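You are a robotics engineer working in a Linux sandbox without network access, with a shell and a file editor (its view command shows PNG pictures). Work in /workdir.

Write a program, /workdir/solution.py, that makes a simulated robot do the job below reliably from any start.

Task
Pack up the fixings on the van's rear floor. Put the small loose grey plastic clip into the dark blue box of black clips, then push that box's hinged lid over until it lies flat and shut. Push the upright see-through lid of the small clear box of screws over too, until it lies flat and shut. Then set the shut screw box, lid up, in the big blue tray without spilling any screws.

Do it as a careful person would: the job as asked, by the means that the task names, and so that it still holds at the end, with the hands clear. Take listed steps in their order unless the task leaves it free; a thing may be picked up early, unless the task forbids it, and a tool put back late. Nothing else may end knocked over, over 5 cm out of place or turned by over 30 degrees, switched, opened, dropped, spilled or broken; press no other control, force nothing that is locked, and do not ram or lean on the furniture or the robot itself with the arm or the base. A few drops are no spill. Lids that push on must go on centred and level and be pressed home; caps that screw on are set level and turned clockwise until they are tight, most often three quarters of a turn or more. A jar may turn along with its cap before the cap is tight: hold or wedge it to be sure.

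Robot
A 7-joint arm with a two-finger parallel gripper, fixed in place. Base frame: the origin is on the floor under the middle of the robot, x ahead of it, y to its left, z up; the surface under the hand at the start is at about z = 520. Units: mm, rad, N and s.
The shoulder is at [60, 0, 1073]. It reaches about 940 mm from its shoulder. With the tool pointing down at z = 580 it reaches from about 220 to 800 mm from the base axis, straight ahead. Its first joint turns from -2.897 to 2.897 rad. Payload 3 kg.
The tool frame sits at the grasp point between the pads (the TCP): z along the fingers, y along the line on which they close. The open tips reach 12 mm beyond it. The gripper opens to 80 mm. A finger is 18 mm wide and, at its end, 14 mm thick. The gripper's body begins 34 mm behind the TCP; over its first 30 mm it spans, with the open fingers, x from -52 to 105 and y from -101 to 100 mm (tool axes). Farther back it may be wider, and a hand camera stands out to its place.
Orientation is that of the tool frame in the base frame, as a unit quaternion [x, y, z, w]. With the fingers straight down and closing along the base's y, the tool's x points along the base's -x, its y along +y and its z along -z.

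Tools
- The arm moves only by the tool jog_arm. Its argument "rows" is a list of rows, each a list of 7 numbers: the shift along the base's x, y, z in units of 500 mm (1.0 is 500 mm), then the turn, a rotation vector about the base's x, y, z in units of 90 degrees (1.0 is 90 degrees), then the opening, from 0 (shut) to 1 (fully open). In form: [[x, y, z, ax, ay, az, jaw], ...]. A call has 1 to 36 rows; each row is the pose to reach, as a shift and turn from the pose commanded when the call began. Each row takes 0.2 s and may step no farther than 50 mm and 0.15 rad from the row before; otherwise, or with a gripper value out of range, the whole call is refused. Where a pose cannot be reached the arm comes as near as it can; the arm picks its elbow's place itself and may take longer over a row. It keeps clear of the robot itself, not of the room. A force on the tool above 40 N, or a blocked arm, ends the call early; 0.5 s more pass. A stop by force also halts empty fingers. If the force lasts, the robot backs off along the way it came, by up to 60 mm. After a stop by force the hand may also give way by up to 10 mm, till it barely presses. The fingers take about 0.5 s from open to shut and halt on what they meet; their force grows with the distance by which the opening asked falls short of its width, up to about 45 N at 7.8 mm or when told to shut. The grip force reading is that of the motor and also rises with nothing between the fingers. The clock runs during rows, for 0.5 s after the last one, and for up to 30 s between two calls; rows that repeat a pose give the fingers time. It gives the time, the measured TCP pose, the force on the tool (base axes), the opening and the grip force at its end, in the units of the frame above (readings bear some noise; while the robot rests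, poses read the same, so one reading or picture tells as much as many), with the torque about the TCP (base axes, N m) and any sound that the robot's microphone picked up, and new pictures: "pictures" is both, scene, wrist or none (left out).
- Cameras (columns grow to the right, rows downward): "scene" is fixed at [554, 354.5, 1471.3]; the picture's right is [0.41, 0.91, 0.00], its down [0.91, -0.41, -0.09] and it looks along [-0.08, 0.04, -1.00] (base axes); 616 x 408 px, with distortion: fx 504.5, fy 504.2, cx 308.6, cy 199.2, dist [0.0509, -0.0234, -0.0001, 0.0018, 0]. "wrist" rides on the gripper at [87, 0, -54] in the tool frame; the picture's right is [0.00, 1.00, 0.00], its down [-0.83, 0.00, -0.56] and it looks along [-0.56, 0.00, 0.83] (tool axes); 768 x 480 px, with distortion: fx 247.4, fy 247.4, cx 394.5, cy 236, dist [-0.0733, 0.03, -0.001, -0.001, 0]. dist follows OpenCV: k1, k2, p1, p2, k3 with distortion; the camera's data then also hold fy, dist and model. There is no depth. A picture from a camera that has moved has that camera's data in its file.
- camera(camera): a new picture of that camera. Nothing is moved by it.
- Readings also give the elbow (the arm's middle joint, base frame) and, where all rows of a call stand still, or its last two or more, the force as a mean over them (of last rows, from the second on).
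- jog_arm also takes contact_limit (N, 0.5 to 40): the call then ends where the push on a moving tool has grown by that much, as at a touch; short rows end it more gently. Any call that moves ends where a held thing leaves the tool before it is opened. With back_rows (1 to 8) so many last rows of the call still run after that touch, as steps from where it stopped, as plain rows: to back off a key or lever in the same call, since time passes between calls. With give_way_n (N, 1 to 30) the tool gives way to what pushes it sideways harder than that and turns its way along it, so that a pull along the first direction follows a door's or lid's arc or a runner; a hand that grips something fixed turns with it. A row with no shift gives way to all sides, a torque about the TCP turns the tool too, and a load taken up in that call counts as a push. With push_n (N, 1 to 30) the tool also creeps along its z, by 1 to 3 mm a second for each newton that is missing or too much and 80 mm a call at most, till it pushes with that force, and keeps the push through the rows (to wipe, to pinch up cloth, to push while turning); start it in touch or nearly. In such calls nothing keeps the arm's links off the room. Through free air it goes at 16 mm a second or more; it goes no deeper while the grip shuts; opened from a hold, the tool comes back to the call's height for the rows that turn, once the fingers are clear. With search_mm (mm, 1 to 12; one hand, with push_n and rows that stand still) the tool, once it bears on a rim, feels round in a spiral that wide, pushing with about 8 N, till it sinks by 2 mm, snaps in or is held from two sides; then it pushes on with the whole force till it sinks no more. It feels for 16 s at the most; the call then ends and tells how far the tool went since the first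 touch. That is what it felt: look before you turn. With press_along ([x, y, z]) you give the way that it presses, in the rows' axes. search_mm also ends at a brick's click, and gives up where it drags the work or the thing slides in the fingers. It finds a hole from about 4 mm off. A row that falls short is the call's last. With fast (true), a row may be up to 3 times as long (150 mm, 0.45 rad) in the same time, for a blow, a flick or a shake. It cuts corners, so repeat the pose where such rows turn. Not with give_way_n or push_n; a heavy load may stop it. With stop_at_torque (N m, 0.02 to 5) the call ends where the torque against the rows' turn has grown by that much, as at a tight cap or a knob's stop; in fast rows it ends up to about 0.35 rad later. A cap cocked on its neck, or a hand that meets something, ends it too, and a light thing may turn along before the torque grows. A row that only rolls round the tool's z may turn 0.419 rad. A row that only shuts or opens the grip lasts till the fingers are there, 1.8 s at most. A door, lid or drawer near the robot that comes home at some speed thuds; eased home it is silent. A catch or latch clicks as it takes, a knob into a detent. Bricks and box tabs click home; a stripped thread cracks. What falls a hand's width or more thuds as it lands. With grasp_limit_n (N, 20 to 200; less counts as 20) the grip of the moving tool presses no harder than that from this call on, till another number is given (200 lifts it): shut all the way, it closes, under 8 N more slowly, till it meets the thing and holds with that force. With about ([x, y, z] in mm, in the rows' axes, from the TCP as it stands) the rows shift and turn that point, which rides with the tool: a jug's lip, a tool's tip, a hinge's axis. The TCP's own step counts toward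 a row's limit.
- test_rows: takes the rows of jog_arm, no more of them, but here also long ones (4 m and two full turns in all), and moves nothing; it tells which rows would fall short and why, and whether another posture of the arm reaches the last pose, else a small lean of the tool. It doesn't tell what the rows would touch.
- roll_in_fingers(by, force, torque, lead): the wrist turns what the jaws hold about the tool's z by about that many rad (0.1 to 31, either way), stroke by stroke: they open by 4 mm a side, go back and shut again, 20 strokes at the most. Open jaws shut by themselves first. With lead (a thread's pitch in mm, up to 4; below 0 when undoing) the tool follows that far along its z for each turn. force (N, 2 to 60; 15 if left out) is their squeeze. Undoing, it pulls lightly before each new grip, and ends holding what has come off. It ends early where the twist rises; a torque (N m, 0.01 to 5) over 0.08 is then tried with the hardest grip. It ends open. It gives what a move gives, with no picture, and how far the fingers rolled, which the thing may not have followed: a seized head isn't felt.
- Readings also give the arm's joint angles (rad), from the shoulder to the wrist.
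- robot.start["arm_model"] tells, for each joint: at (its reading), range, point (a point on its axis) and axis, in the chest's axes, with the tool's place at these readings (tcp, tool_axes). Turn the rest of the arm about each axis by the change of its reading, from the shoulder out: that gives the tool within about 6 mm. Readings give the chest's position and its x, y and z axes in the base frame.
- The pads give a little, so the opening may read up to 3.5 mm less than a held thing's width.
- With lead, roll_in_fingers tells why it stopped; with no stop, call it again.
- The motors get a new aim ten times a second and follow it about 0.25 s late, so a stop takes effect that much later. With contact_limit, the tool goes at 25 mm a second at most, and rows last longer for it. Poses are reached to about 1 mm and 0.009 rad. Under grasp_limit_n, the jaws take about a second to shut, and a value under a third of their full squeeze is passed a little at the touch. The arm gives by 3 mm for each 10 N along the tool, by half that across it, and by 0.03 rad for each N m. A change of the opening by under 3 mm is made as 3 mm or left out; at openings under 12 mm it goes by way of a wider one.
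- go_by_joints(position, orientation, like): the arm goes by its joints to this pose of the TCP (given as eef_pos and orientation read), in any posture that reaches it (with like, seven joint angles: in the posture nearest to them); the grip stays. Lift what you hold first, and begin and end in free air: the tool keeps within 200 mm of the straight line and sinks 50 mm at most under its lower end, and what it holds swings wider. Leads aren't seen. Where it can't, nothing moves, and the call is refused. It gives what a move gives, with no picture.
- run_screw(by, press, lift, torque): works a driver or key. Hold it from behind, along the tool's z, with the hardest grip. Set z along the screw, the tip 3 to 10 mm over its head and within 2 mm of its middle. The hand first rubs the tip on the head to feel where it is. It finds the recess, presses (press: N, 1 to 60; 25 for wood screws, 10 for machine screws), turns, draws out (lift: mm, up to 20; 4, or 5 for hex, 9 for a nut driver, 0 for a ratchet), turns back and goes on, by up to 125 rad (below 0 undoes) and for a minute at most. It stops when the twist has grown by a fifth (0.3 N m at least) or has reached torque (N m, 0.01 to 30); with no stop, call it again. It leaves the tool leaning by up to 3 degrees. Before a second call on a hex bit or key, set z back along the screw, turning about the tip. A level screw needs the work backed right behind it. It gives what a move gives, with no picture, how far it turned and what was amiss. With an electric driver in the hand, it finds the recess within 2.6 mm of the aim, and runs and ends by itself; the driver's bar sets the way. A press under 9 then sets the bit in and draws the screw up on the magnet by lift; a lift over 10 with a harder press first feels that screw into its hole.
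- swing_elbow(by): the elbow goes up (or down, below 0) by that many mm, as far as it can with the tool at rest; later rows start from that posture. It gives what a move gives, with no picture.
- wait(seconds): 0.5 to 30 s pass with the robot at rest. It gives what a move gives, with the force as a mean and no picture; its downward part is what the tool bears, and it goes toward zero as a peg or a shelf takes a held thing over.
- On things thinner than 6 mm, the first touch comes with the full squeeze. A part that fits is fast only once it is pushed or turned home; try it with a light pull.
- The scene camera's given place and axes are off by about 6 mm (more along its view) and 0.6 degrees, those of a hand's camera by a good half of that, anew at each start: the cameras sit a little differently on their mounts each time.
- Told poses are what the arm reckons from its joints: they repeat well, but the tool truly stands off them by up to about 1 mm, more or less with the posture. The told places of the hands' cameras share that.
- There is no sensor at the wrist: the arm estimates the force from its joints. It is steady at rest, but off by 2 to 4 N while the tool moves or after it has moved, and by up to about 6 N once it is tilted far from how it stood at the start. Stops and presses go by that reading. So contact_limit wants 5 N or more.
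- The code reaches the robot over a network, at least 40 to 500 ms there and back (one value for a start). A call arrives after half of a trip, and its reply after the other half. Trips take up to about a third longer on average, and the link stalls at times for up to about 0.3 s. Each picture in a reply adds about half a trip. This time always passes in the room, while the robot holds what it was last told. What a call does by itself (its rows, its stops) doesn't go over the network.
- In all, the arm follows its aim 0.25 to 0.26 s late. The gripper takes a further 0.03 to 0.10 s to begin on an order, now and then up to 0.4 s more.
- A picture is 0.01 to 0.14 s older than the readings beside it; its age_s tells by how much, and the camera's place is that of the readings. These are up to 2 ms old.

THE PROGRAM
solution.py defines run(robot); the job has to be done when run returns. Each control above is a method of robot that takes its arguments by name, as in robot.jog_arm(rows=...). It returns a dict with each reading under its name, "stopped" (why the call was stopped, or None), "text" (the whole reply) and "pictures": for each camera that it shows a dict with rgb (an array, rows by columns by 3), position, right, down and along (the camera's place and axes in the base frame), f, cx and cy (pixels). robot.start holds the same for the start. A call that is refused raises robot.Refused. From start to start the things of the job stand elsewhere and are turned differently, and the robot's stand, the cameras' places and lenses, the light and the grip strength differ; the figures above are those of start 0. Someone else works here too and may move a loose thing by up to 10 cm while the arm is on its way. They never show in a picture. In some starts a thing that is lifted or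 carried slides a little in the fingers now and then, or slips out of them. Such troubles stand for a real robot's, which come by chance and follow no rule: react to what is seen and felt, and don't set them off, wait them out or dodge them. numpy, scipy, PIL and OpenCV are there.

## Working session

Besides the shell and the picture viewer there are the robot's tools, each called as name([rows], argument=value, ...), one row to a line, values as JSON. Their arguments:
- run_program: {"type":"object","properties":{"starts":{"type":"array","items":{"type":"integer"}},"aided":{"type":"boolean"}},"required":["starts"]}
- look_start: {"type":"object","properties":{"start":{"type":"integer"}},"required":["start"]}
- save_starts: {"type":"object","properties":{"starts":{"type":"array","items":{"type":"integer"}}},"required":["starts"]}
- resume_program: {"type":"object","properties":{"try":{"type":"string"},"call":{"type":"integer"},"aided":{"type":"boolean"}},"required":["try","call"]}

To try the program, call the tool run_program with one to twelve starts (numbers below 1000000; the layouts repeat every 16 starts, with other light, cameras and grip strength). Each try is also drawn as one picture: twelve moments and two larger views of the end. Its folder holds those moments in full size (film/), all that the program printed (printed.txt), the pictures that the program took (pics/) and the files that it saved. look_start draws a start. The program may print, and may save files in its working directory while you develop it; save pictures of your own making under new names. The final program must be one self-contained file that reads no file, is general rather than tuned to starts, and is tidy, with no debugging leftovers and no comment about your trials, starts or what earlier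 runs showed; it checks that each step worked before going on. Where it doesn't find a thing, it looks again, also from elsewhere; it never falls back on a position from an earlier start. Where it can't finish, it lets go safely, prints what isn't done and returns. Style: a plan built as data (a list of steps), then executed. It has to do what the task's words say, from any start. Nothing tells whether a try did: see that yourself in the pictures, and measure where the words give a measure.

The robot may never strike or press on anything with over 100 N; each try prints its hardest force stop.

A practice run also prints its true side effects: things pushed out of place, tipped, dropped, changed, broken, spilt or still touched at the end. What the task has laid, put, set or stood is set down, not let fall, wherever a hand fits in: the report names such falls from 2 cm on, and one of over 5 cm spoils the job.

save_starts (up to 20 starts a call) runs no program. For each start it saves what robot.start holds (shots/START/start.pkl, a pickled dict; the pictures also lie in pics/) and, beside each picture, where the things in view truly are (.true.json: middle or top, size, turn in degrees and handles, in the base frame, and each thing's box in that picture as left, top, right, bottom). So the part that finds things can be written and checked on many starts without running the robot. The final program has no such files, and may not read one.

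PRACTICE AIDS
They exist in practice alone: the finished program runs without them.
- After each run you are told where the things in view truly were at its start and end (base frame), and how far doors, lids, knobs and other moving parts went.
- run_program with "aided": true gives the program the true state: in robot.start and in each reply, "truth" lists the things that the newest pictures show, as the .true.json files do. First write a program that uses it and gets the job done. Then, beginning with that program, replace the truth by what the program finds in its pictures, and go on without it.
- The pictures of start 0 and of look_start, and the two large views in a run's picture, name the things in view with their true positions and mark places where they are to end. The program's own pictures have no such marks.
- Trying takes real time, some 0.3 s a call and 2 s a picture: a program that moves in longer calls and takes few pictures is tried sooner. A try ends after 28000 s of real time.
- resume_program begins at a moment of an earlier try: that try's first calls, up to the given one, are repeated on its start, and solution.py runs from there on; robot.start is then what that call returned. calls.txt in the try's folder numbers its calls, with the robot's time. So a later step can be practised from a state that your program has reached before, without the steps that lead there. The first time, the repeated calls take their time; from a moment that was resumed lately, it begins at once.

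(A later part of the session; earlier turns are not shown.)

View /tmp/m0.png

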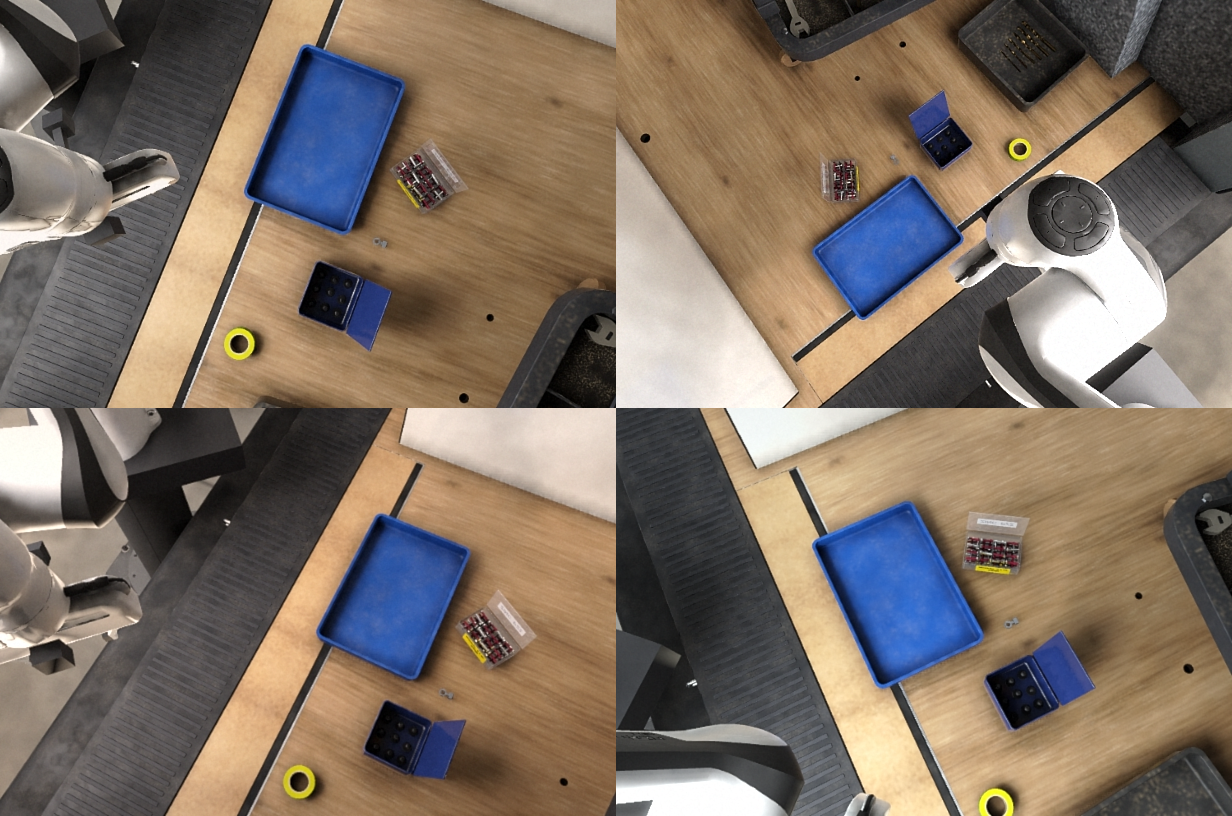

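View /tmp/m1.png

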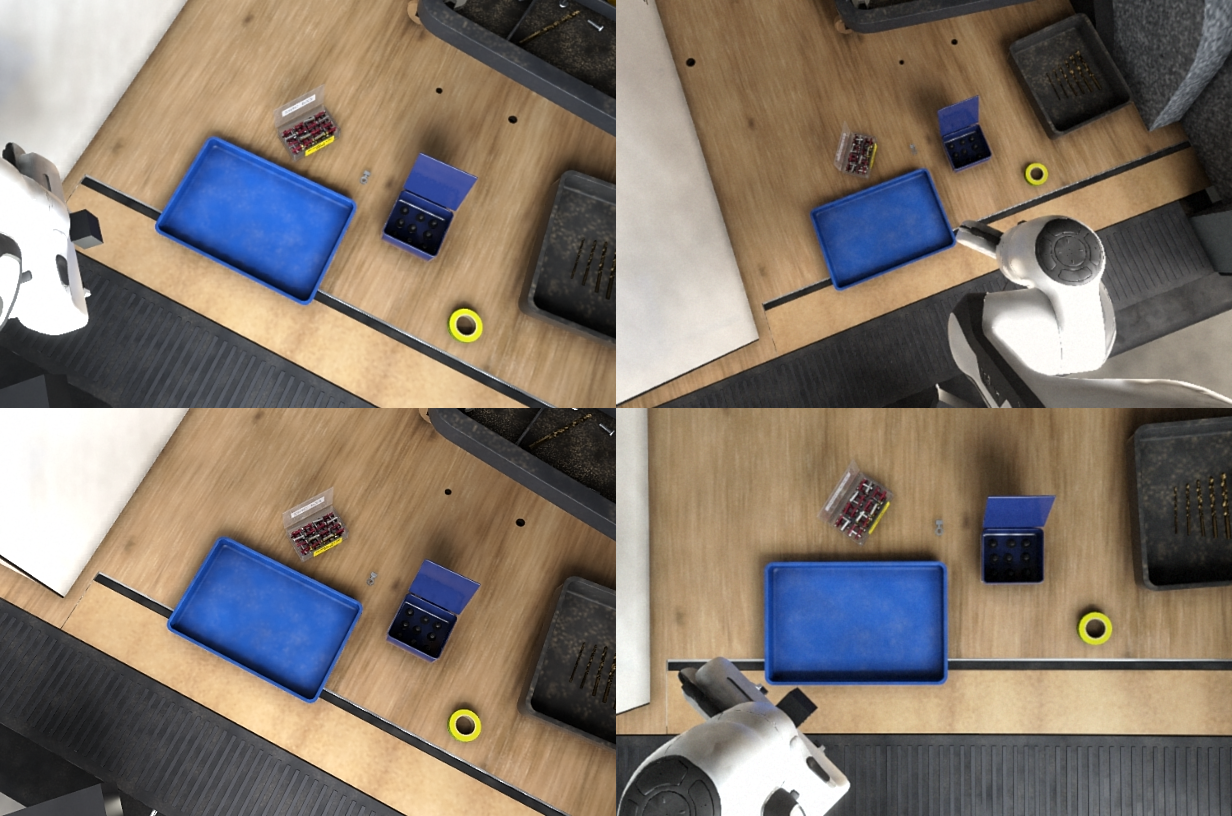

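View /tmp/m2.png

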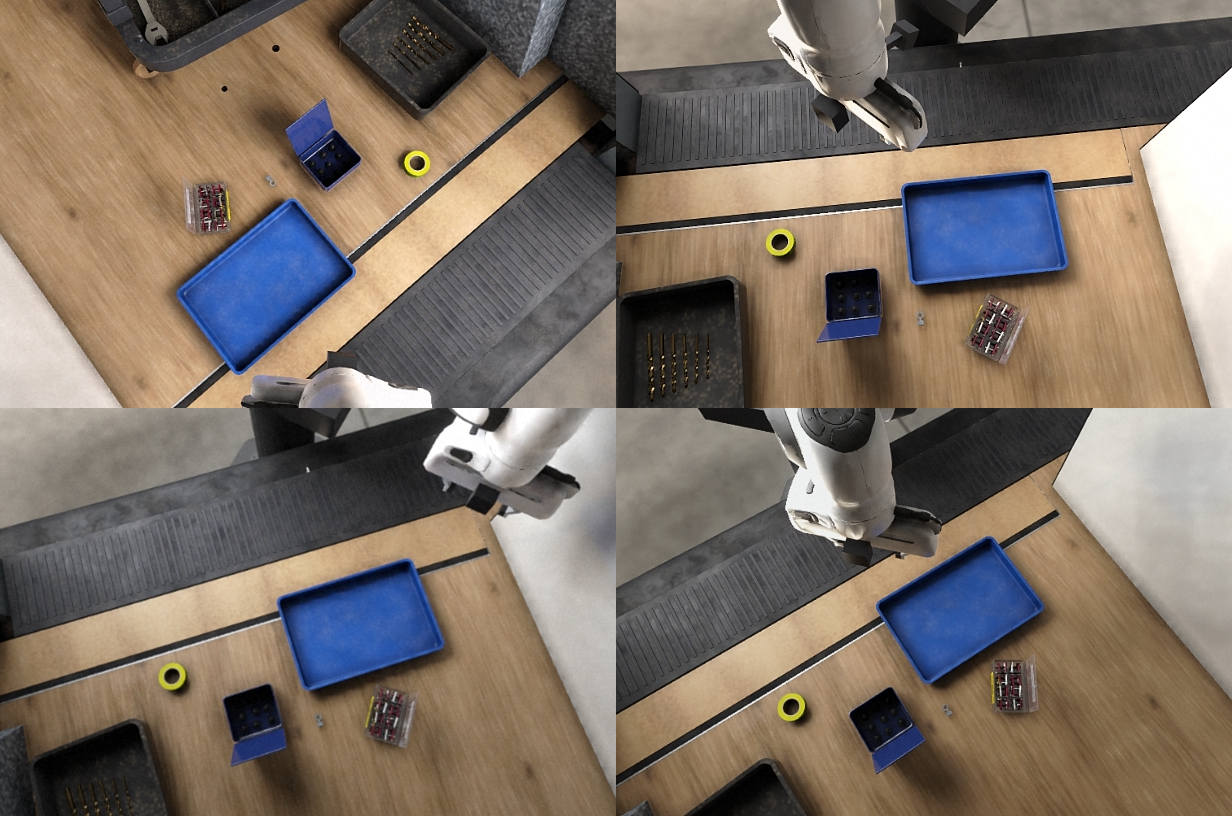

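View /tmp/m3.png

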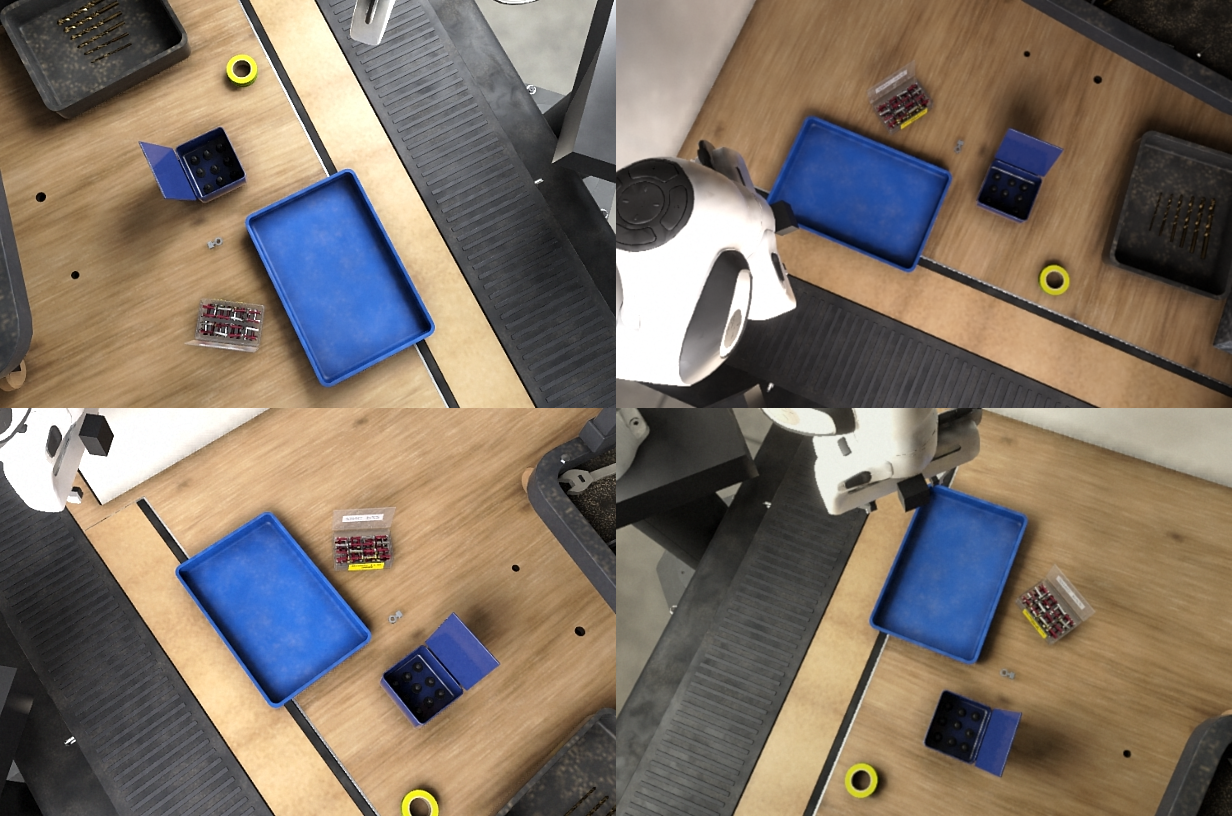

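look_start(start=1)

```text
clock: 0.0
eef_pos: [482.1, -23.1, 868.4]
orientation: [0.0, 1.0, 0.0, 0.0]
ft_force: [0.0, 0.0, 0.0]
torque: [0.0, 0.0, 0.0]
grip_width: 80.2
gripper_force: 0.1
joint angles: [-0.044, 0.037, -0.01, 2.658, 0.0, 0.447, -0.054]
elbow: [153.9, -5.1, 1386.1]
chest position: [0.1, 0.1, 1072.9]
chest axes: [[1.0, -0.0002, 0.0], [0.0002, 1.0, 0.0], [0.0, 0.0, 1.0]]
pictures: runs/002_start1/pics/000_scene.png, runs/002_start1/pics/000_wrist.png
```

```bash
mkdir -p /workdir/dev && cd /workdir && cat > solution.py <<'E'
import numpy as np
from scipy.spatial.transform import Rotation as Rot


def tool(yaw, lean=0.0, side=0.0):
    """yaw: heading of the tool's -x; lean: fingers swing toward the heading."""
    R0 = np.diag([-1.0, 1.0, -1.0])
    return Rot.from_euler('ZYX', [yaw, -lean, side], degrees=True).as_matrix() @ R0


class Arm:
    def __init__(s, robot):
        s.r = robot
        s.last = robot.start
        s.sync()
        s.jaw = 1.0

    def sync(s):
        s.p = np.array(s.last['eef_pos'], float)
        s.R = Rot.from_quat(s.last['orientation']).as_matrix()

    def rows(s, p, R, jaw, step=40, astep=0.13):
        d = np.array(p) - s.p
        rv = Rot.from_matrix(R @ s.R.T).as_rotvec()
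        n = int(max(1, np.ceil(np.linalg.norm(d) / step), np.ceil(np.linalg.norm(rv) / astep)))
        return [[*(d * k / n / 500), *(rv * k / n / (np.pi / 2)), jaw] for k in range(1, n + 1)]

    def go(s, p, R, jaw=None, step=40, **kw):
        if jaw is not None:
            s.jaw = jaw
        rows = s.rows(p, R, s.jaw, step)
        rows += [rows[-1]] * 2
        s.last = s.r.jog_arm(rows=[[float(v) for v in r] for r in rows], **kw)
        print('GO', np.round(p, 1), '->', s.last['text'].replace('\n', ' | '))
        s.p, s.R = np.array(p, float), R
        if s.last['stopped']:
            s.sync()
        return s.last


def run(robot):
    a = Arm(robot)
    T = {t['name']: t for t in robot.start['truth']}
    print(robot.start.keys())
    c = np.array(T['curtain clip']['centre'])
    cb = np.array(T['clip box']['centre'])
    sb = np.array(T['screw box']['centre'])
    a.go([c[0] - 90, c[1] - 90, 740], tool(45), pictures='both')
    a.go([c[0] - 40, c[1] - 40, 700], tool(45), pictures='both')
    a.go([cb[0] - 40, cb[1] - 40, 690], tool(45), pictures='both')
    a.go([sb[0] - 40, sb[1] - 50, 680], tool(50), pictures='both')
    a.go([sb[0] - 10, sb[1] - 10, 680], tool(50, 20), jaw=0, pictures='both')
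    for lean in (0, 10, 20, 30):
        rows = a.rows([sb[0], sb[1], 540], tool(12, lean), 1.0)
        print('TEST', lean, robot.test_rows(rows=[[float(v) for v in r] for r in rows]))
    a.go([450, 400, 700], tool(45, 0), jaw=0, pictures='both')
    a.go([450, 400, 700], tool(45, 60), jaw=1, pictures='both')
    a.go([450, 400, 750], tool(45, 0, 70), jaw=1, pictures='both')
E
```

```text
(no output)
```

run_program(starts=[0], aided=true)

```text
start 0: the program ran to its end; ended at 20 s after 12 calls; force stops 0; side effects: none; picture: runs/003_start0/film.png
truly, at the start (base frame, mm): curtain clip middle [617.0, 476.0, 523.0], turned -45.0 degrees; clip box middle [665.0, 354.0, 543.0], turned -45.0 degrees; clip box lid middle [710.0, 399.0, 612.0], turned to 110.0 degrees (shut 0.0, open 110.0); screw box lid middle [538.0, 624.0, 585.0], turned to 90.0 degrees (shut 0.0, open 150.0); screw box middle [545.0, 590.0, 535.0], turned 12.0 degrees; bonded parts tray top [403.0, 460.0, 523.0], turned -45.0 degrees; insulating tape middle [679.0, 170.0, 529.0], turned -45.0 degrees; trim clip middle [627.0, 355.0, 534.0], turned -45.0 degrees; trim clip middle [646.0, 335.0, 534.0], turned -45.0 degrees; trim clip middle [667.0, 316.0, 534.0], turned -45.0 degrees; bonded parts tray middle [403.0, 460.0, 535.0], turned -45.0 degrees; trim clip middle [646.0, 372.0, 534.0], turned -45.0 degrees; trim clip middle [663.0, 356.0, 534.0], turned -45.0 degrees; trim clip middle [684.0, 336.0, 534.0], turned -45.0 degrees; trim clip middle [662.0, 391.0, 534.0], turned -45.0 degrees; trim clip middle [684.0, 369.0, 534.0], turned -45.0 degrees
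truly, at the end (base frame, mm): curtain clip middle [617.0, 476.0, 523.0], turned -45.0 degrees; clip box lid middle [710.0, 399.0, 612.0], turned to 110.0 degrees (shut 0.0, open 110.0); screw box lid middle [538.0, 624.0, 585.0], turned to 90.0 degrees (shut 0.0, open 150.0); screw box middle [545.0, 590.0, 535.0], turned 12.0 degrees; bonded parts tray top [403.0, 460.0, 523.0], turned -45.0 degrees; bonded parts tray middle [403.0, 460.0, 535.0], turned -45.0 degrees; screw middle [513.0, 564.0, 545.0], turned -164.0 degrees; screw middle [511.0, 576.0, 545.0], turned -174.0 degrees; screw middle [537.0, 569.0, 545.0], turned -163.0 degrees; screw middle [508.0, 589.0, 545.0], turned -174.0 degrees; screw middle [535.0, 582.0, 545.0], turned 7.0 degrees; screw middle [543.0, 576.0, 539.0], turned 104.0 degrees; screw middle [561.0, 574.0, 545.0], turned -165.0 degrees; screw middle [505.0, 602.0, 545.0], turned 8.0 degrees; screw middle [532.0, 594.0, 545.0], turned 12.0 degrees; screw middle [558.0, 587.0, 545.0], turned -172.0 degrees
truly, parts that move: clip box lid turns from 0 (shut) to 110 (open) degrees: 110 at the start, 110 to 110 on the way, 110 at the end; screw box lid turns from 0 (shut) to 150 (open) degrees: 90 at the start, 90 to 90 on the way, 90 at the end
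aw': -172.0, 'tilt': 0, 'foot_top_z': [542.0, 548.0]}, {'name': 'screw', 'centre': [513.0, 564.0, 545.0], 'size': [22.0, 6.0, 6.0], 'yaw': -164.0, 'tilt': 0, 'foot_top_z': [542.0, 548.0]}, {'name': 'screw', 'centre': [561.0, 574.0, 545.0], 'size': [22.0, 6.0, 6.0], 'yaw': -165.0, 'tilt': 0, 'foot_top_z': [542.0, 548.0]}, {'name': 'screw', 'centre': [508.0, 589.0, 545.0], 'size': [22.0, 6.0, 6.0], 'yaw': -174.0, 'tilt': 0, 'foot_top_z': [542.0, 548.0]}, {'name': 'screw', 'centre': [529.0, 607.0, 545.0], 'size': [22.0, 6.0, 6.0], 'yaw': 17.0, 'tilt': 0, 'foot_top_z': [542.0, 548.0]}, {'name': 'screw', 'centre': [556.0, 599.0, 545.0], 'size': [22.0, 6.0, 6.0], 'yaw': -165.0, 'tilt': 0, 'foot_top_z': [542.0, 548.0]}, {'name': 'screw', 'centre': [505.0, 602.0, 545.0], 'size': [22.0, 6.0, 6.0], 'yaw': 8.0, 'tilt': 0, 'foot_top_z': [542.0, 548.0]}], 'pictures': {}}
GO [450 400 700] -> clock: 12.6 | eef_pos: [450.2, 400.2, 699.5] | orientation: [-0.381, 0.925, -0.001, -0.001] | ft_force: [0.9, 0.8, -0.9] | mean force: [0.59, 0.49, -0.89] | torque: [-0.1, 0.17, -0.19] | grip_width: 0.0 | gripper_force: 34.7 | joint angles: [0.654, 0.757, 0.115, 2.075, -0.257, 0.321, 0.199] | elbow: [273.9, 176.1, 1246.0] | joints allow a turn about the tool's z of: [2.793, -4.363] | chest position: [0.0, -0.1, 1073.0] | chest axes: [[1.0, 0.0, 0.0], [0.0, 1.0, 0.0], [0.0, 0.0, 1.0]]
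GO [450 400 700] -> clock: 16.7 | eef_pos: [450.0, 400.5, 700.4] | orientation: [-0.352, 0.846, 0.156, 0.368] | ft_force: [3.2, 0.7, -0.6] | torque: [0.05, 0.05, 0.23] | grip_width: 80.0 | gripper_force: 0.1 | joint angles: [2.15, 1.541, -1.0, 2.171, 2.861, 0.759, -1.503] | elbow: [-55.0, 304.1, 1038.0] | out of reach, approached as far as the arm can: row 8 (row 8: joint 5 at its end (1 is at the shoulder); short by 0.0 mm and 0.105 rad) | joints allow a turn about the tool's z of: [3.665, -2.269] | chest position: [0.0, -0.1, 1073.0] | chest axes: [[1.0, 0.0001, 0.0], [-0.0001, 1.0, 0.0], [0.0, 0.0, 1.0]]
GO [450 400 750] -> clock: 20.4 | eef_pos: [450.0, 400.4, 750.6] | orientation: [-0.373, 0.726, 0.492, -0.303] | ft_force: [1.2, -0.3, 0.0] | mean force: [1.04, -0.14, 0.02] | torque: [0.15, 0.02, -0.06] | grip_width: 80.0 | gripper_force: 0.0 | joint angles: [1.223, 1.386, -0.99, 1.55, 1.731, 2.18, -1.14] | elbow: [234.1, 275.9, 1086.9] | joints allow a turn about the tool's z of: [3.142, -2.618] | chest position: [0.0, -0.1, 1073.0] | chest axes: [[1.0, 0.0, 0.0], [0.0, 1.0, 0.0], [0.0, 0.0, 1.0]]
```

```bash
cd /workdir; ls runs/003_start0 runs/003_start0/*/; cut -c1-700 runs/003_start0/printed.txt; cat runs/003_start0/calls.txt | cut -c1-200
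```

```text
runs/003_start0:
calls.txt
film
film.png
pics
printed.txt
solution.py

runs/003_start0/film/:
00_0s.png
01_2s.png
02_4s.png
03_4s.png
04_6s.png
05_8s.png
06_10s.png
07_13s.png
08_17s.png
09_17s.png
10_20s.png
11_20s.png

runs/003_start0/pics/:
000_scene.json
000_scene.png
000_wrist.json
000_wrist.png
001_scene.json
001_scene.png
001_wrist.json
001_wrist.png
002_scene.json
002_scene.png
002_wrist.json
002_wrist.png
003_scene.json
003_scene.png
003_wrist.json
003_wrist.png
004_scene.json
004_scene.png
004_wrist.json
004_wrist.png
005_scene.json
005_scene.png
005_wrist.json
005_wrist.png
010_scene.json
010_scene.png
010_wrist.json
010_wrist.png
011_scene.json
011_scene.png
011_wrist.json
011_wrist.png
012_scene.json
012_scene.png
012_wrist.json
012_wrist.png
dict_keys(['stopped', 'text', 'clock', 'eef_pos', 'orientation', 'ft_force', 'torque', 'grip_width', 'gripper_force', 'joint angles', 'elbow', 'chest position', 'chest axes', 'truth', 'pictures', 'arm_model'])
GO [527. 386. 740.] -> clock: 2.4 | eef_pos: [527.1, 386.1, 739.9] | orientation: [-0.384, 0.924, 0.001, 0.001] | ft_force: [-0.8, 0.9, -0.7] | mean force: [-0.43, 1.42, -0.85] | torque: [0.06, -0.08, 0.05] | grip_width: 80.0 | gripper_force: 0.0 | joint angles: [0.525, 0.74, 0.154, 1.943, -0.222, 0.475, 0.051] | elbow: [289.9, 148.0, 1251.1] | joints allow a turn about the tool's z of: [2.793, -4.189] | chest position: [0.0, -0.1, 1073.0] | chest axes: [[1.0, 0.0, 0.0], [0.0, 1.0, 0.0], [0.0, 0.0, 1.0]]
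GO [577. 436. 700.] -> clock: 4.0 | eef_pos: [577.2, 436.0, 700.1] | orientation: [-0.384, 0.924, 0.001, 0.0] | ft_force: [0.1, -0.2, 0.6] | mean force: [0.39, 0.07, 0.33] | torque: [0.05, 0.02, -0.05] | grip_width: 80.0 | gripper_force: 0.2 | joint angles: [0.565, 0.983, 0.147, 1.581, -0.215, 0.593, 0.038] | elbow: [313.8, 174.9, 1180.1] | joints allow a turn about the tool's z of: [2.618, -4.014] | chest position: [0.0, -0.1, 1073.0] | chest axes: [[1.0, 0.0, 0.0], [0.0, 1.0, 0.0], [0.0, 0.0, 1.0]]
GO [625. 314. 690.] -> clock: 5.9 | eef_pos: [624.7, 313.5, 690.3] | orientation: [-0.384, 0.924, 0.001, 0.001] | ft_force: [0.2, 0.2, -0.6] | mean force: [0.11, 0.13, -0.74] | torque: [0.03, -0.06, 0.08] | grip_width: 80.0 | gripper_force: 0.1 | joint angles: [0.368, 0.939, 0.136, 1.71, -0.223, 0.506, -0.141] | elbow: [339.2, 119.9, 1192.9] | joints allow a turn about the tool's z of: [2.793, -4.014] | chest position: [0.0, -0.1, 1073.0] | chest axes: [[1.0, -0.0001, 0.0], [0.0001, 1.0, 0.0], [0.0, 0.0, 1.0]]
GO [505. 540. 680.] -> clock: 8.4 | eef_pos: [504.7, 540.3, 679.8] | orientation: [-0.424, 0.906, 0.001, -0.001] | ft_force: [-0.1, 0.4, -0.9] | mean force: [-0.26, 0.91, -1.09] | torque: [0.0, 0.01, -0.03] | grip_width: 80.0 | gripper_force: 0.1 | joint angles: [0.747, 1.096, 0.159, 1.417, -0.232, 0.646, 0.133] | elbow: [285.1, 225.9, 1145.0] | joints allow a turn about the tool's z of: [2.443, -4.189] | chest position: [0.0, -0.1, 1073.0] | chest axes: [[1.0, 0.0001, 0.0], [-0.0001, 1.0, 0.0], [0.0, 0.0, 1.0]]
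GO [535. 580. 680.] -> clock: 10.0 | eef_pos: [534.7, 579.6, 679.9] | orientation: [-0.417, 0.893, 0.075, 0.155] | ft_force: [0.9, 0.8, -0.7] | mean force: [0.98, 0.96, -0.33] | torque: [-0.11, 0.02, -0.02] | grip_width: 0.0 | gripper_force: 34.4 | joint angles: [0.782, 1.159, 0.099, 1.421, -0.281, 0.227, 0.195] | elbow: [283.0, 233.1, 1124.1] | joints allow a turn about the tool's z of: [2.618, -4.189] | chest position: [0.0, -0.1, 1073.0] | chest axes: [[1.0, 0.0, 0.0], [0.0, 1.0, 0.0], [0.0, 0.0, 1.0]]
TEST 0 {'stopped': None, 'text': 'would fall short: row 5, 6 (row 5: joint 2 at its end (1 is at the shoulder); short by 12.0 mm and 0.07 rad; no clear posture reaches the last pose from here)', 'would fall short': 'row 5, 6 (row 5: joint 2 at its end (1 is at the shoulder); short by 12.0 mm and 0.07 rad; no clear posture reaches the last pose from here)', 'truth': [{'name': 'curtain clip', 'centre': [617.0, 476.0, 523.0], 'size': [14.0, 26.0, 6.0], 'yaw': -45.0, 'tilt': 0, 'foot_top_z': [520.0, 526.0]}, {'name': 'clip box', 'centre': [665.0, 354.0, 543.0], 'size': [100.0, 90.0, 46.0], 'yaw': -45.0, 'tilt': 0, 'foot_top_z': [520.0, 566.0]}, {'name': 'clip box lid', 'centre': [710.0, 399.0, 6
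TEST 10 {'stopped': None, 'text': 'would fall short: row 6 (row 6: joint 2 at its end (1 is at the shoulder); short by 18.0 mm and 0.087 rad; no clear posture reaches the last pose from here)', 'would fall short': 'row 6 (row 6: joint 2 at its end (1 is at the shoulder); short by 18.0 mm and 0.087 rad; no clear posture reaches the last pose from here)', 'truth': [{'name': 'curtain clip', 'centre': [617.0, 476.0, 523.0], 'size': [14.0, 26.0, 6.0], 'yaw': -45.0, 'tilt': 0, 'foot_top_z': [520.0, 526.0]}, {'name': 'clip box', 'centre': [665.0, 354.0, 543.0], 'size': [100.0, 90.0, 46.0], 'yaw': -45.0, 'tilt': 0, 'foot_top_z': [520.0, 566.0]}, {'name': 'clip box lid', 'centre': [710.0, 399.0, 612.
TEST 20 {'stopped': None, 'text': 'would fall short: row 6 (row 6: joint 2 at its end (1 is at the shoulder); short by 6.0 mm and 0.035 rad; no clear posture reaches the last pose from here)', 'would fall short': 'row 6 (row 6: joint 2 at its end (1 is at the shoulder); short by 6.0 mm and 0.035 rad; no clear posture reaches the last pose from here)', 'truth': [{'name': 'curtain clip', 'centre': [617.0, 476.0, 523.0], 'size': [14.0, 26.0, 6.0], 'yaw': -45.0, 'tilt': 0, 'foot_top_z': [520.0, 526.0]}, {'name': 'clip box', 'centre': [665.0, 354.0, 543.0], 'size': [100.0, 90.0, 46.0], 'yaw': -45.0, 'tilt': 0, 'foot_top_z': [520.0, 566.0]}, {'name': 'clip box lid', 'centre': [710.0, 399.0, 612.0]
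TEST 30 {'stopped': None, 'text': 'every row is in reach', 'every row is in reach': '', 'truth': [{'name': 'curtain clip', 'centre': [617.0, 476.0, 523.0], 'size': [14.0, 26.0, 6.0], 'yaw': -45.0, 'tilt': 0, 'foot_top_z': [520.0, 526.0]}, {'name': 'clip box', 'centre': [665.0, 354.0, 543.0], 'size': [100.0, 90.0, 46.0], 'yaw': -45.0, 'tilt': 0, 'foot_top_z': [520.0, 566.0]}, {'name': 'clip box lid', 'centre': [710.0, 399.0, 612.0], 'handles': [[721.0, 409.0, 655.0]], 'moves': 'turns', 'axis': [-0.71, 0.71, 0.0], 'pivot': [697.0, 386.0, 567.0], 'now': 110.0, 'shut_open': [0.0, 110.0]}, {'name': 'screw box lid', 'centre': [538.0, 624.0, 585.0], 'handles': [[538.0, 625.0, 618.0]], 'moves': 'tur
GO [450 400 700] -> clock: 12.6 | eef_pos: [450.2, 400.2, 699.5] | orientation: [-0.381, 0.925, -0.001, -0.001] | ft_force: [0.9, 0.8, -0.9] | mean force: [0.59, 0.49, -0.89] | torque: [-0.1, 0.17, -0.19] | grip_width: 0.0 | gripper_force: 34.7 | joint angles: [0.654, 0.757, 0.115, 2.075, -0.257, 0.321, 0.199] | elbow: [273.9, 176.1, 1246.0] | joints allow a turn about the tool's z of: [2.793, -4.363] | chest position: [0.0, -0.1, 1073.0] | chest axes: [[1.0, 0.0, 0.0], [0.0, 1.0, 0.0], [0.0, 0.0, 1.0]]
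GO [450 400 700] -> clock: 16.7 | eef_pos: [450.0, 400.5, 700.4] | orientation: [-0.352, 0.846, 0.156, 0.368] | ft_force: [3.2, 0.7, -0.6] | torque: [0.05, 0.05, 0.23] | grip_width: 80.0 | gripper_force: 0.1 | joint angles: [2.15, 1.541, -1.0, 2.171, 2.861, 0.759, -1.503] | elbow: [-55.0, 304.1, 1038.0] | out of reach, approached as far as the arm can: row 8 (row 8: joint 5 at its end (1 is at the shoulder); short by 0.0 mm and 0.105 rad) | joints allow a turn about the tool's z of: [3.665, -2.269] | chest position: [0.0, -0.1, 1073.0] | chest axes: [[1.0, 0.0001, 0.0], [-0.0001, 1.0, 0.0], [0.0, 0.0, 1.0]]
GO [450 400 750] -> clock: 20.4 | eef_pos: [450.0, 400.4, 750.6] | orientation: [-0.373, 0.726, 0.492, -0.303] | ft_force: [1.2, -0.3, 0.0] | mean force: [1.04, -0.14, 0.02] | torque: [0.15, 0.02, -0.06] | grip_width: 80.0 | gripper_force: 0.0 | joint angles: [1.223, 1.386, -0.99, 1.55, 1.731, 2.18, -1.14] | elbow: [234.1, 275.9, 1086.9] | joints allow a turn about the tool's z of: [3.142, -2.618] | chest position: [0.0, -0.1, 1073.0] | chest axes: [[1.0, 0.0, 0.0], [0.0, 1.0, 0.0], [0.0, 0.0, 1.0]]
1 2.4 s jog_arm
2 4.0 s jog_arm
3 5.9 s jog_arm
4 8.4 s jog_arm
5 10.0 s jog_arm
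6 10.2 s test_rows
7 10.2 s test_rows
8 10.3 s test_rows
9 10.4 s test_rows
10 12.6 s jog_arm
11 16.7 s jog_arm
12 20.4 s jog_arm
```

View /workdir/runs/003_start0/film.png

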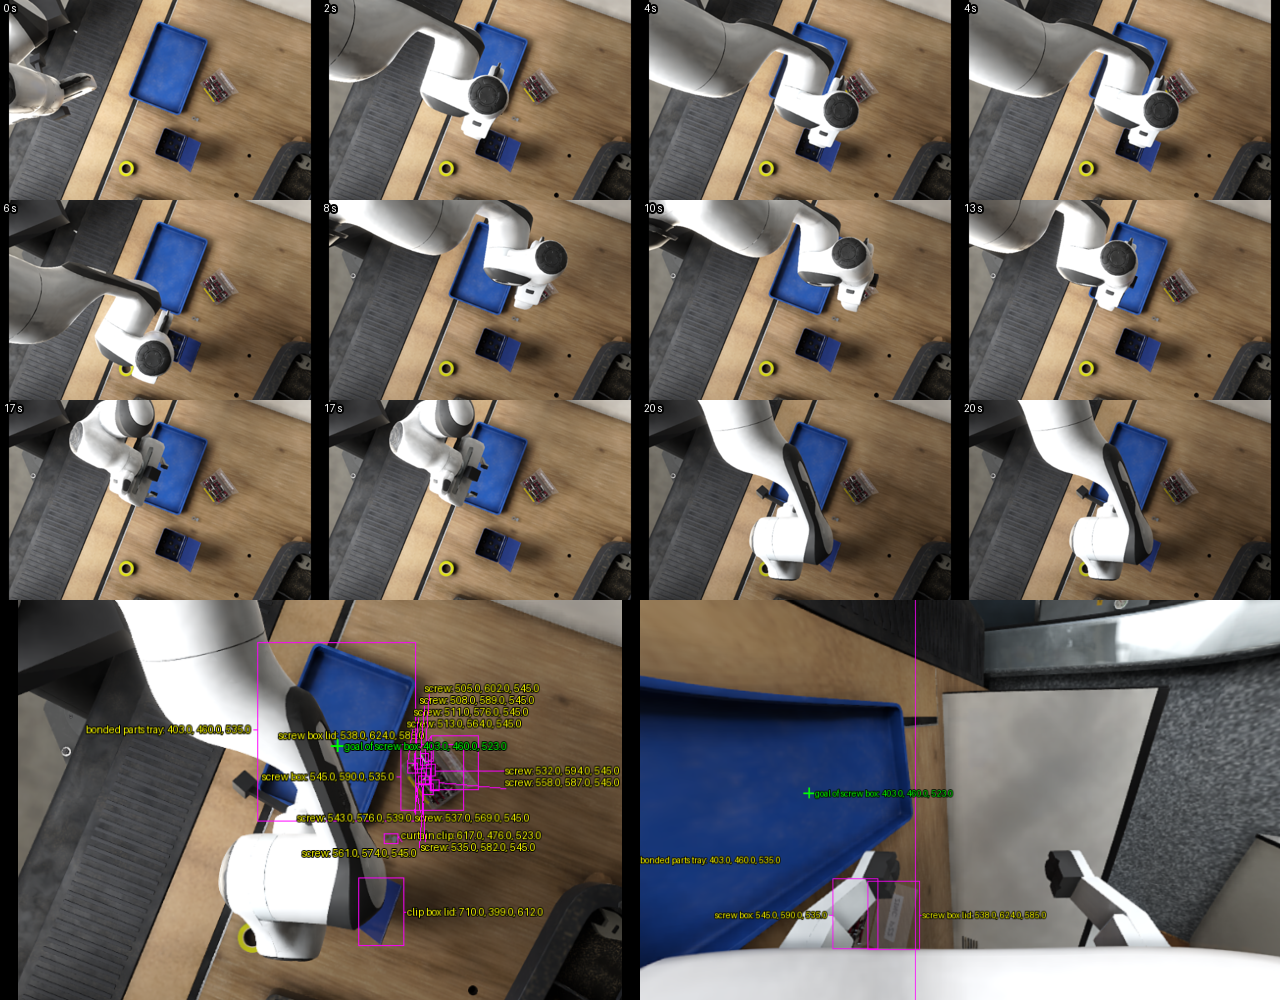

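```bash
cd /workdir; cat > dev/mont.py <<'E'
import sys
from PIL import Image
# usage: mont.py out cols scale file[:l,t,r,b] ...
out,cols,sc=sys.argv[1],int(sys.argv[2]),float(sys.argv[3])
ims=[]
for a in sys.argv[4:]:
    f,*c=a.split(':')
    im=Image.open(f).convert('RGB')
    if c: im=im.crop(tuple(int(v) for v in c[0].split(',')))
    ims.append(im.resize((int(im.width*sc),int(im.height*sc)),Image.LANCZOS))
w=max(i.width for i in ims);h=max(i.height for i in ims)
W=Image.new('RGB',(w*cols,h*((len(ims)+cols-1)//cols)))
for k,i in enumerate(ims): W.paste(i,((k%cols)*w,(k//cols)*h))
W.save(out)
E
P=runs/003_start0/pics; python3 dev/mont.py /tmp/a.png 2 1 $P/001_wrist.png $P/002_wrist.png $P/003_wrist.png $P/004_wrist.png $P/005_wrist.png $P/010_wrist.png
python3 dev/mont.py /tmp/b.png 2 4 $P/011_scene.png:180,70,360,250 $P/012_scene.png:180,140,360,320
```

```text
(no output)
```

View /tmp/a.png

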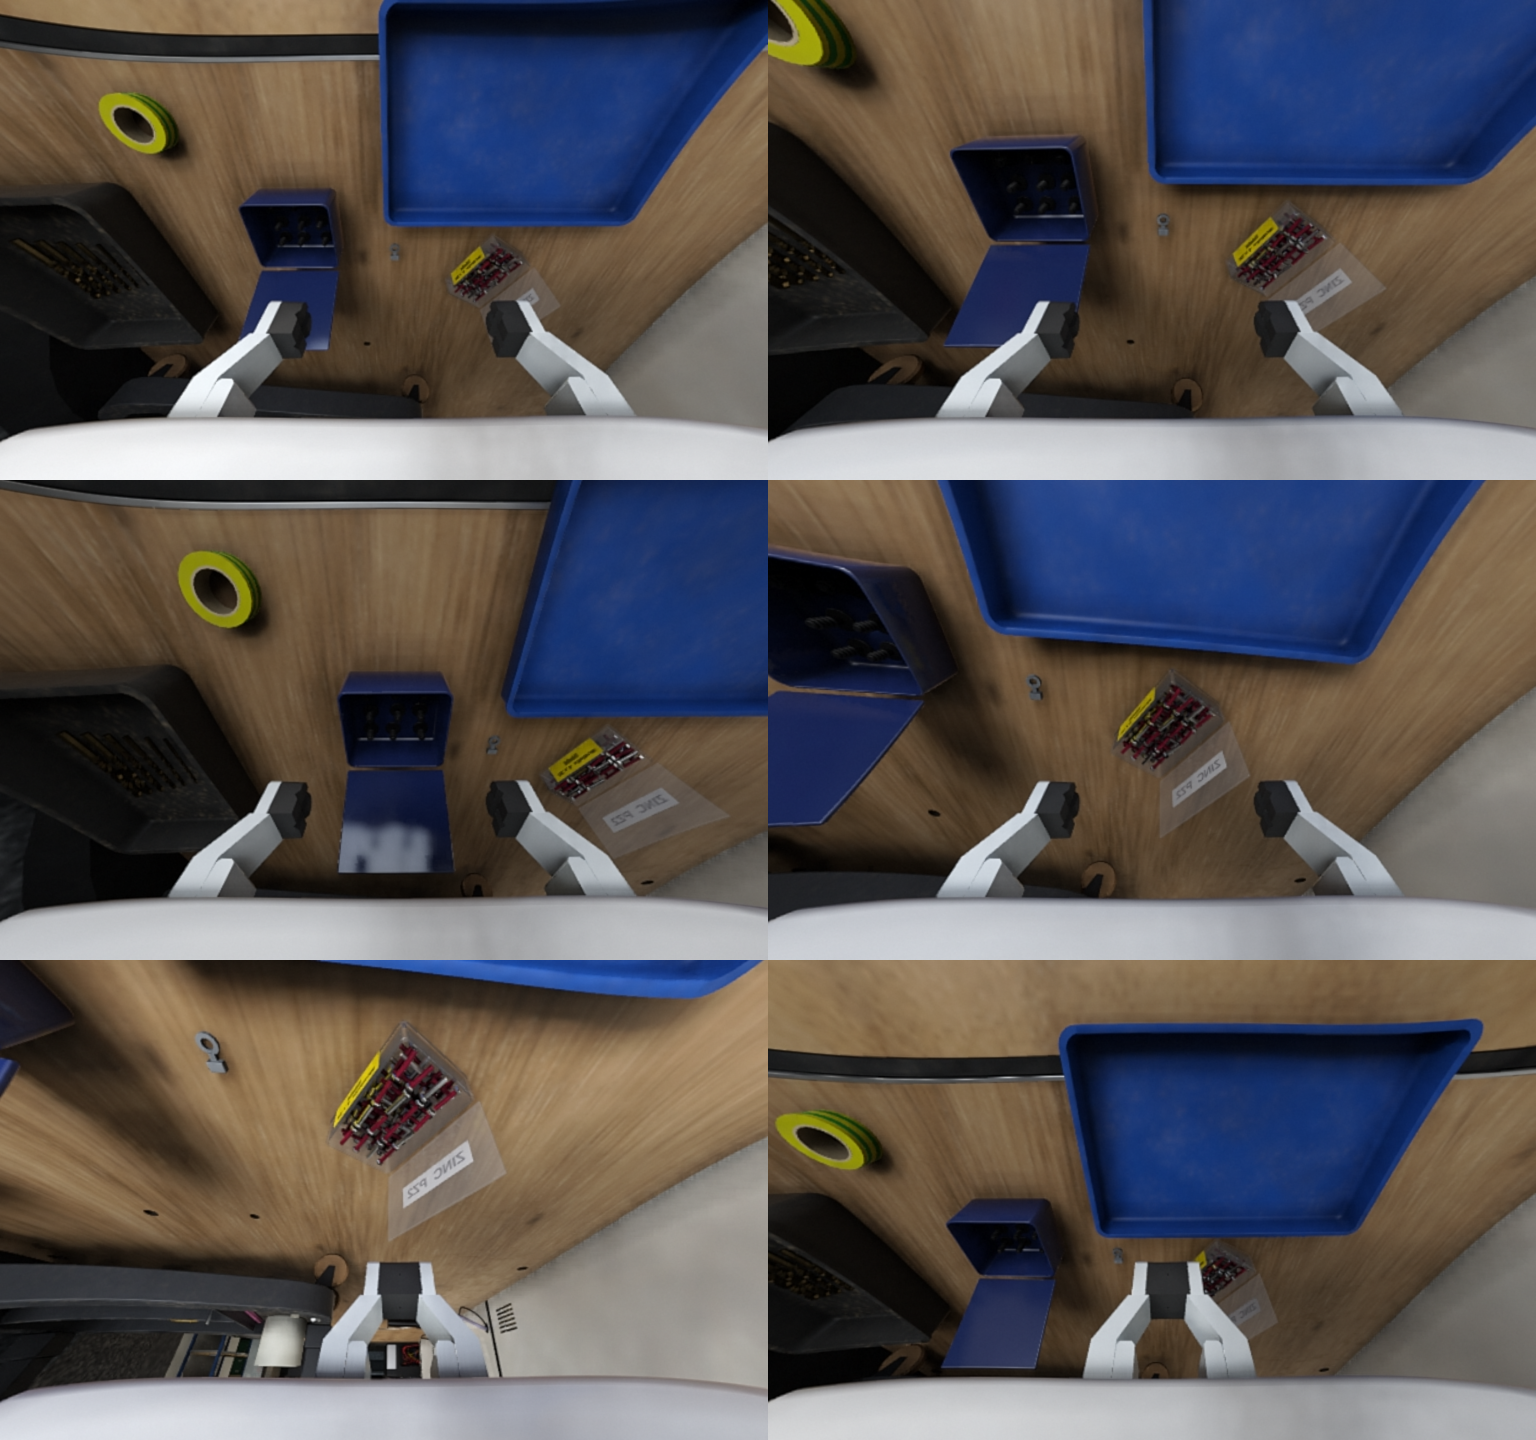

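View /tmp/b.png

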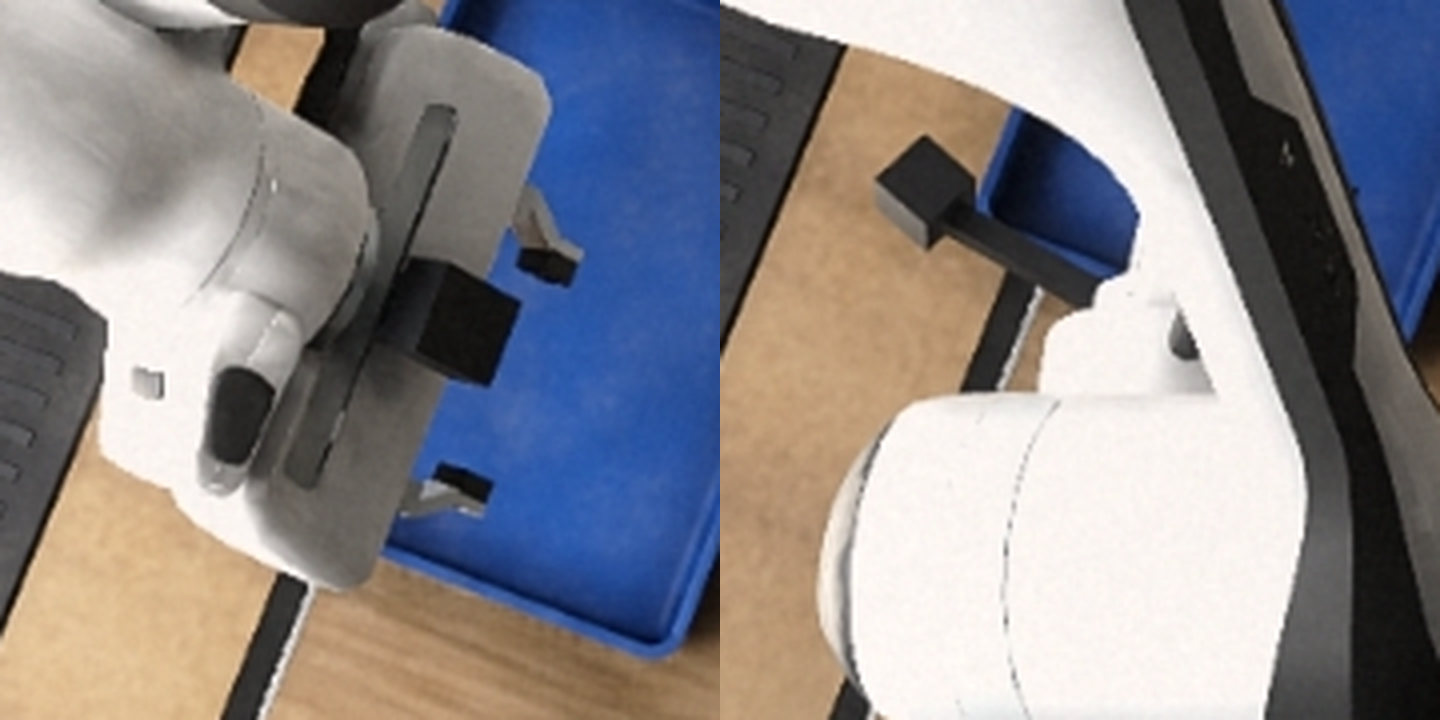

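```bash
cd /workdir; python3 - <<'E'
s=open('solution.py').read()
head=s[:s.index('def run(robot)')]
head=head.replace("""s.last['text'].replace('\\n', ' | '))""","""{k: s.last.get(k) for k in ('stopped', 'eef_pos', 'ft_force', 'torque', 'grip_width', 'joint angles')}, [l for l in s.last['text'].split('\\n') if not l.startswith(('clock', 'eef', 'orien', 'ft_', 'torque', 'grip', 'joint', 'elbow', 'chest', 'mean'))])""")
open('dev/head.py','w').write(head)
open('solution.py','w').write(head+'''
def run(robot):
    a = Arm(robot)
    T = {t['name']: t for t in robot.start['truth']}
    c = np.array(T['curtain clip']['centre'])
    a.go([470, 180, 680], tool(0), jaw=0)
    for yaw, leans in ((0, (0, -15, -30, -45, -55, -65)), (180, (15, 25, 35, 50))):
        if yaw:
            a.go([470, 180, 680], tool(0))
            a.go([470, 180, 680], tool(90))
            a.go([470, 180, 680], tool(179))
        for lean in leans:
            R = tool(yaw, lean)
            a.go([470, 180, 620], R)
            zs = 520 + max(12, -(R @ [-52, 0, -34])[2], -(R @ [105, 0, -34])[2]) + 10
            a.go([470, 180, zs], R)
            r = a.go([470, 180, 515], R, step=5, contact_limit=6)
            print('TOUCH', yaw, lean, r['eef_pos'], r['ft_force'], r['torque'])
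            a.go([470, 180, 620], R)
    a.go([470, 300, 750], tool(135))
    a.go([c[0], c[1], 700], tool(135), jaw=1)
    a.go([c[0] - 10, c[1] - 10, 630], tool(135), pictures='both')
    a.go([c[0] - 10, c[1] - 10, 580], tool(135), pictures='both')
    a.go([c[0] - 10, c[1] - 10, 700], tool(135))
    a.go([520, 330, 1000], tool(90), pictures='both')
    a.go([520, 330, 1000], tool(90, 0, -45))
    a.go([520, 330, 1000], tool(90, 0, -90), pictures='both')
''')
E
```

```text
(no output)
```

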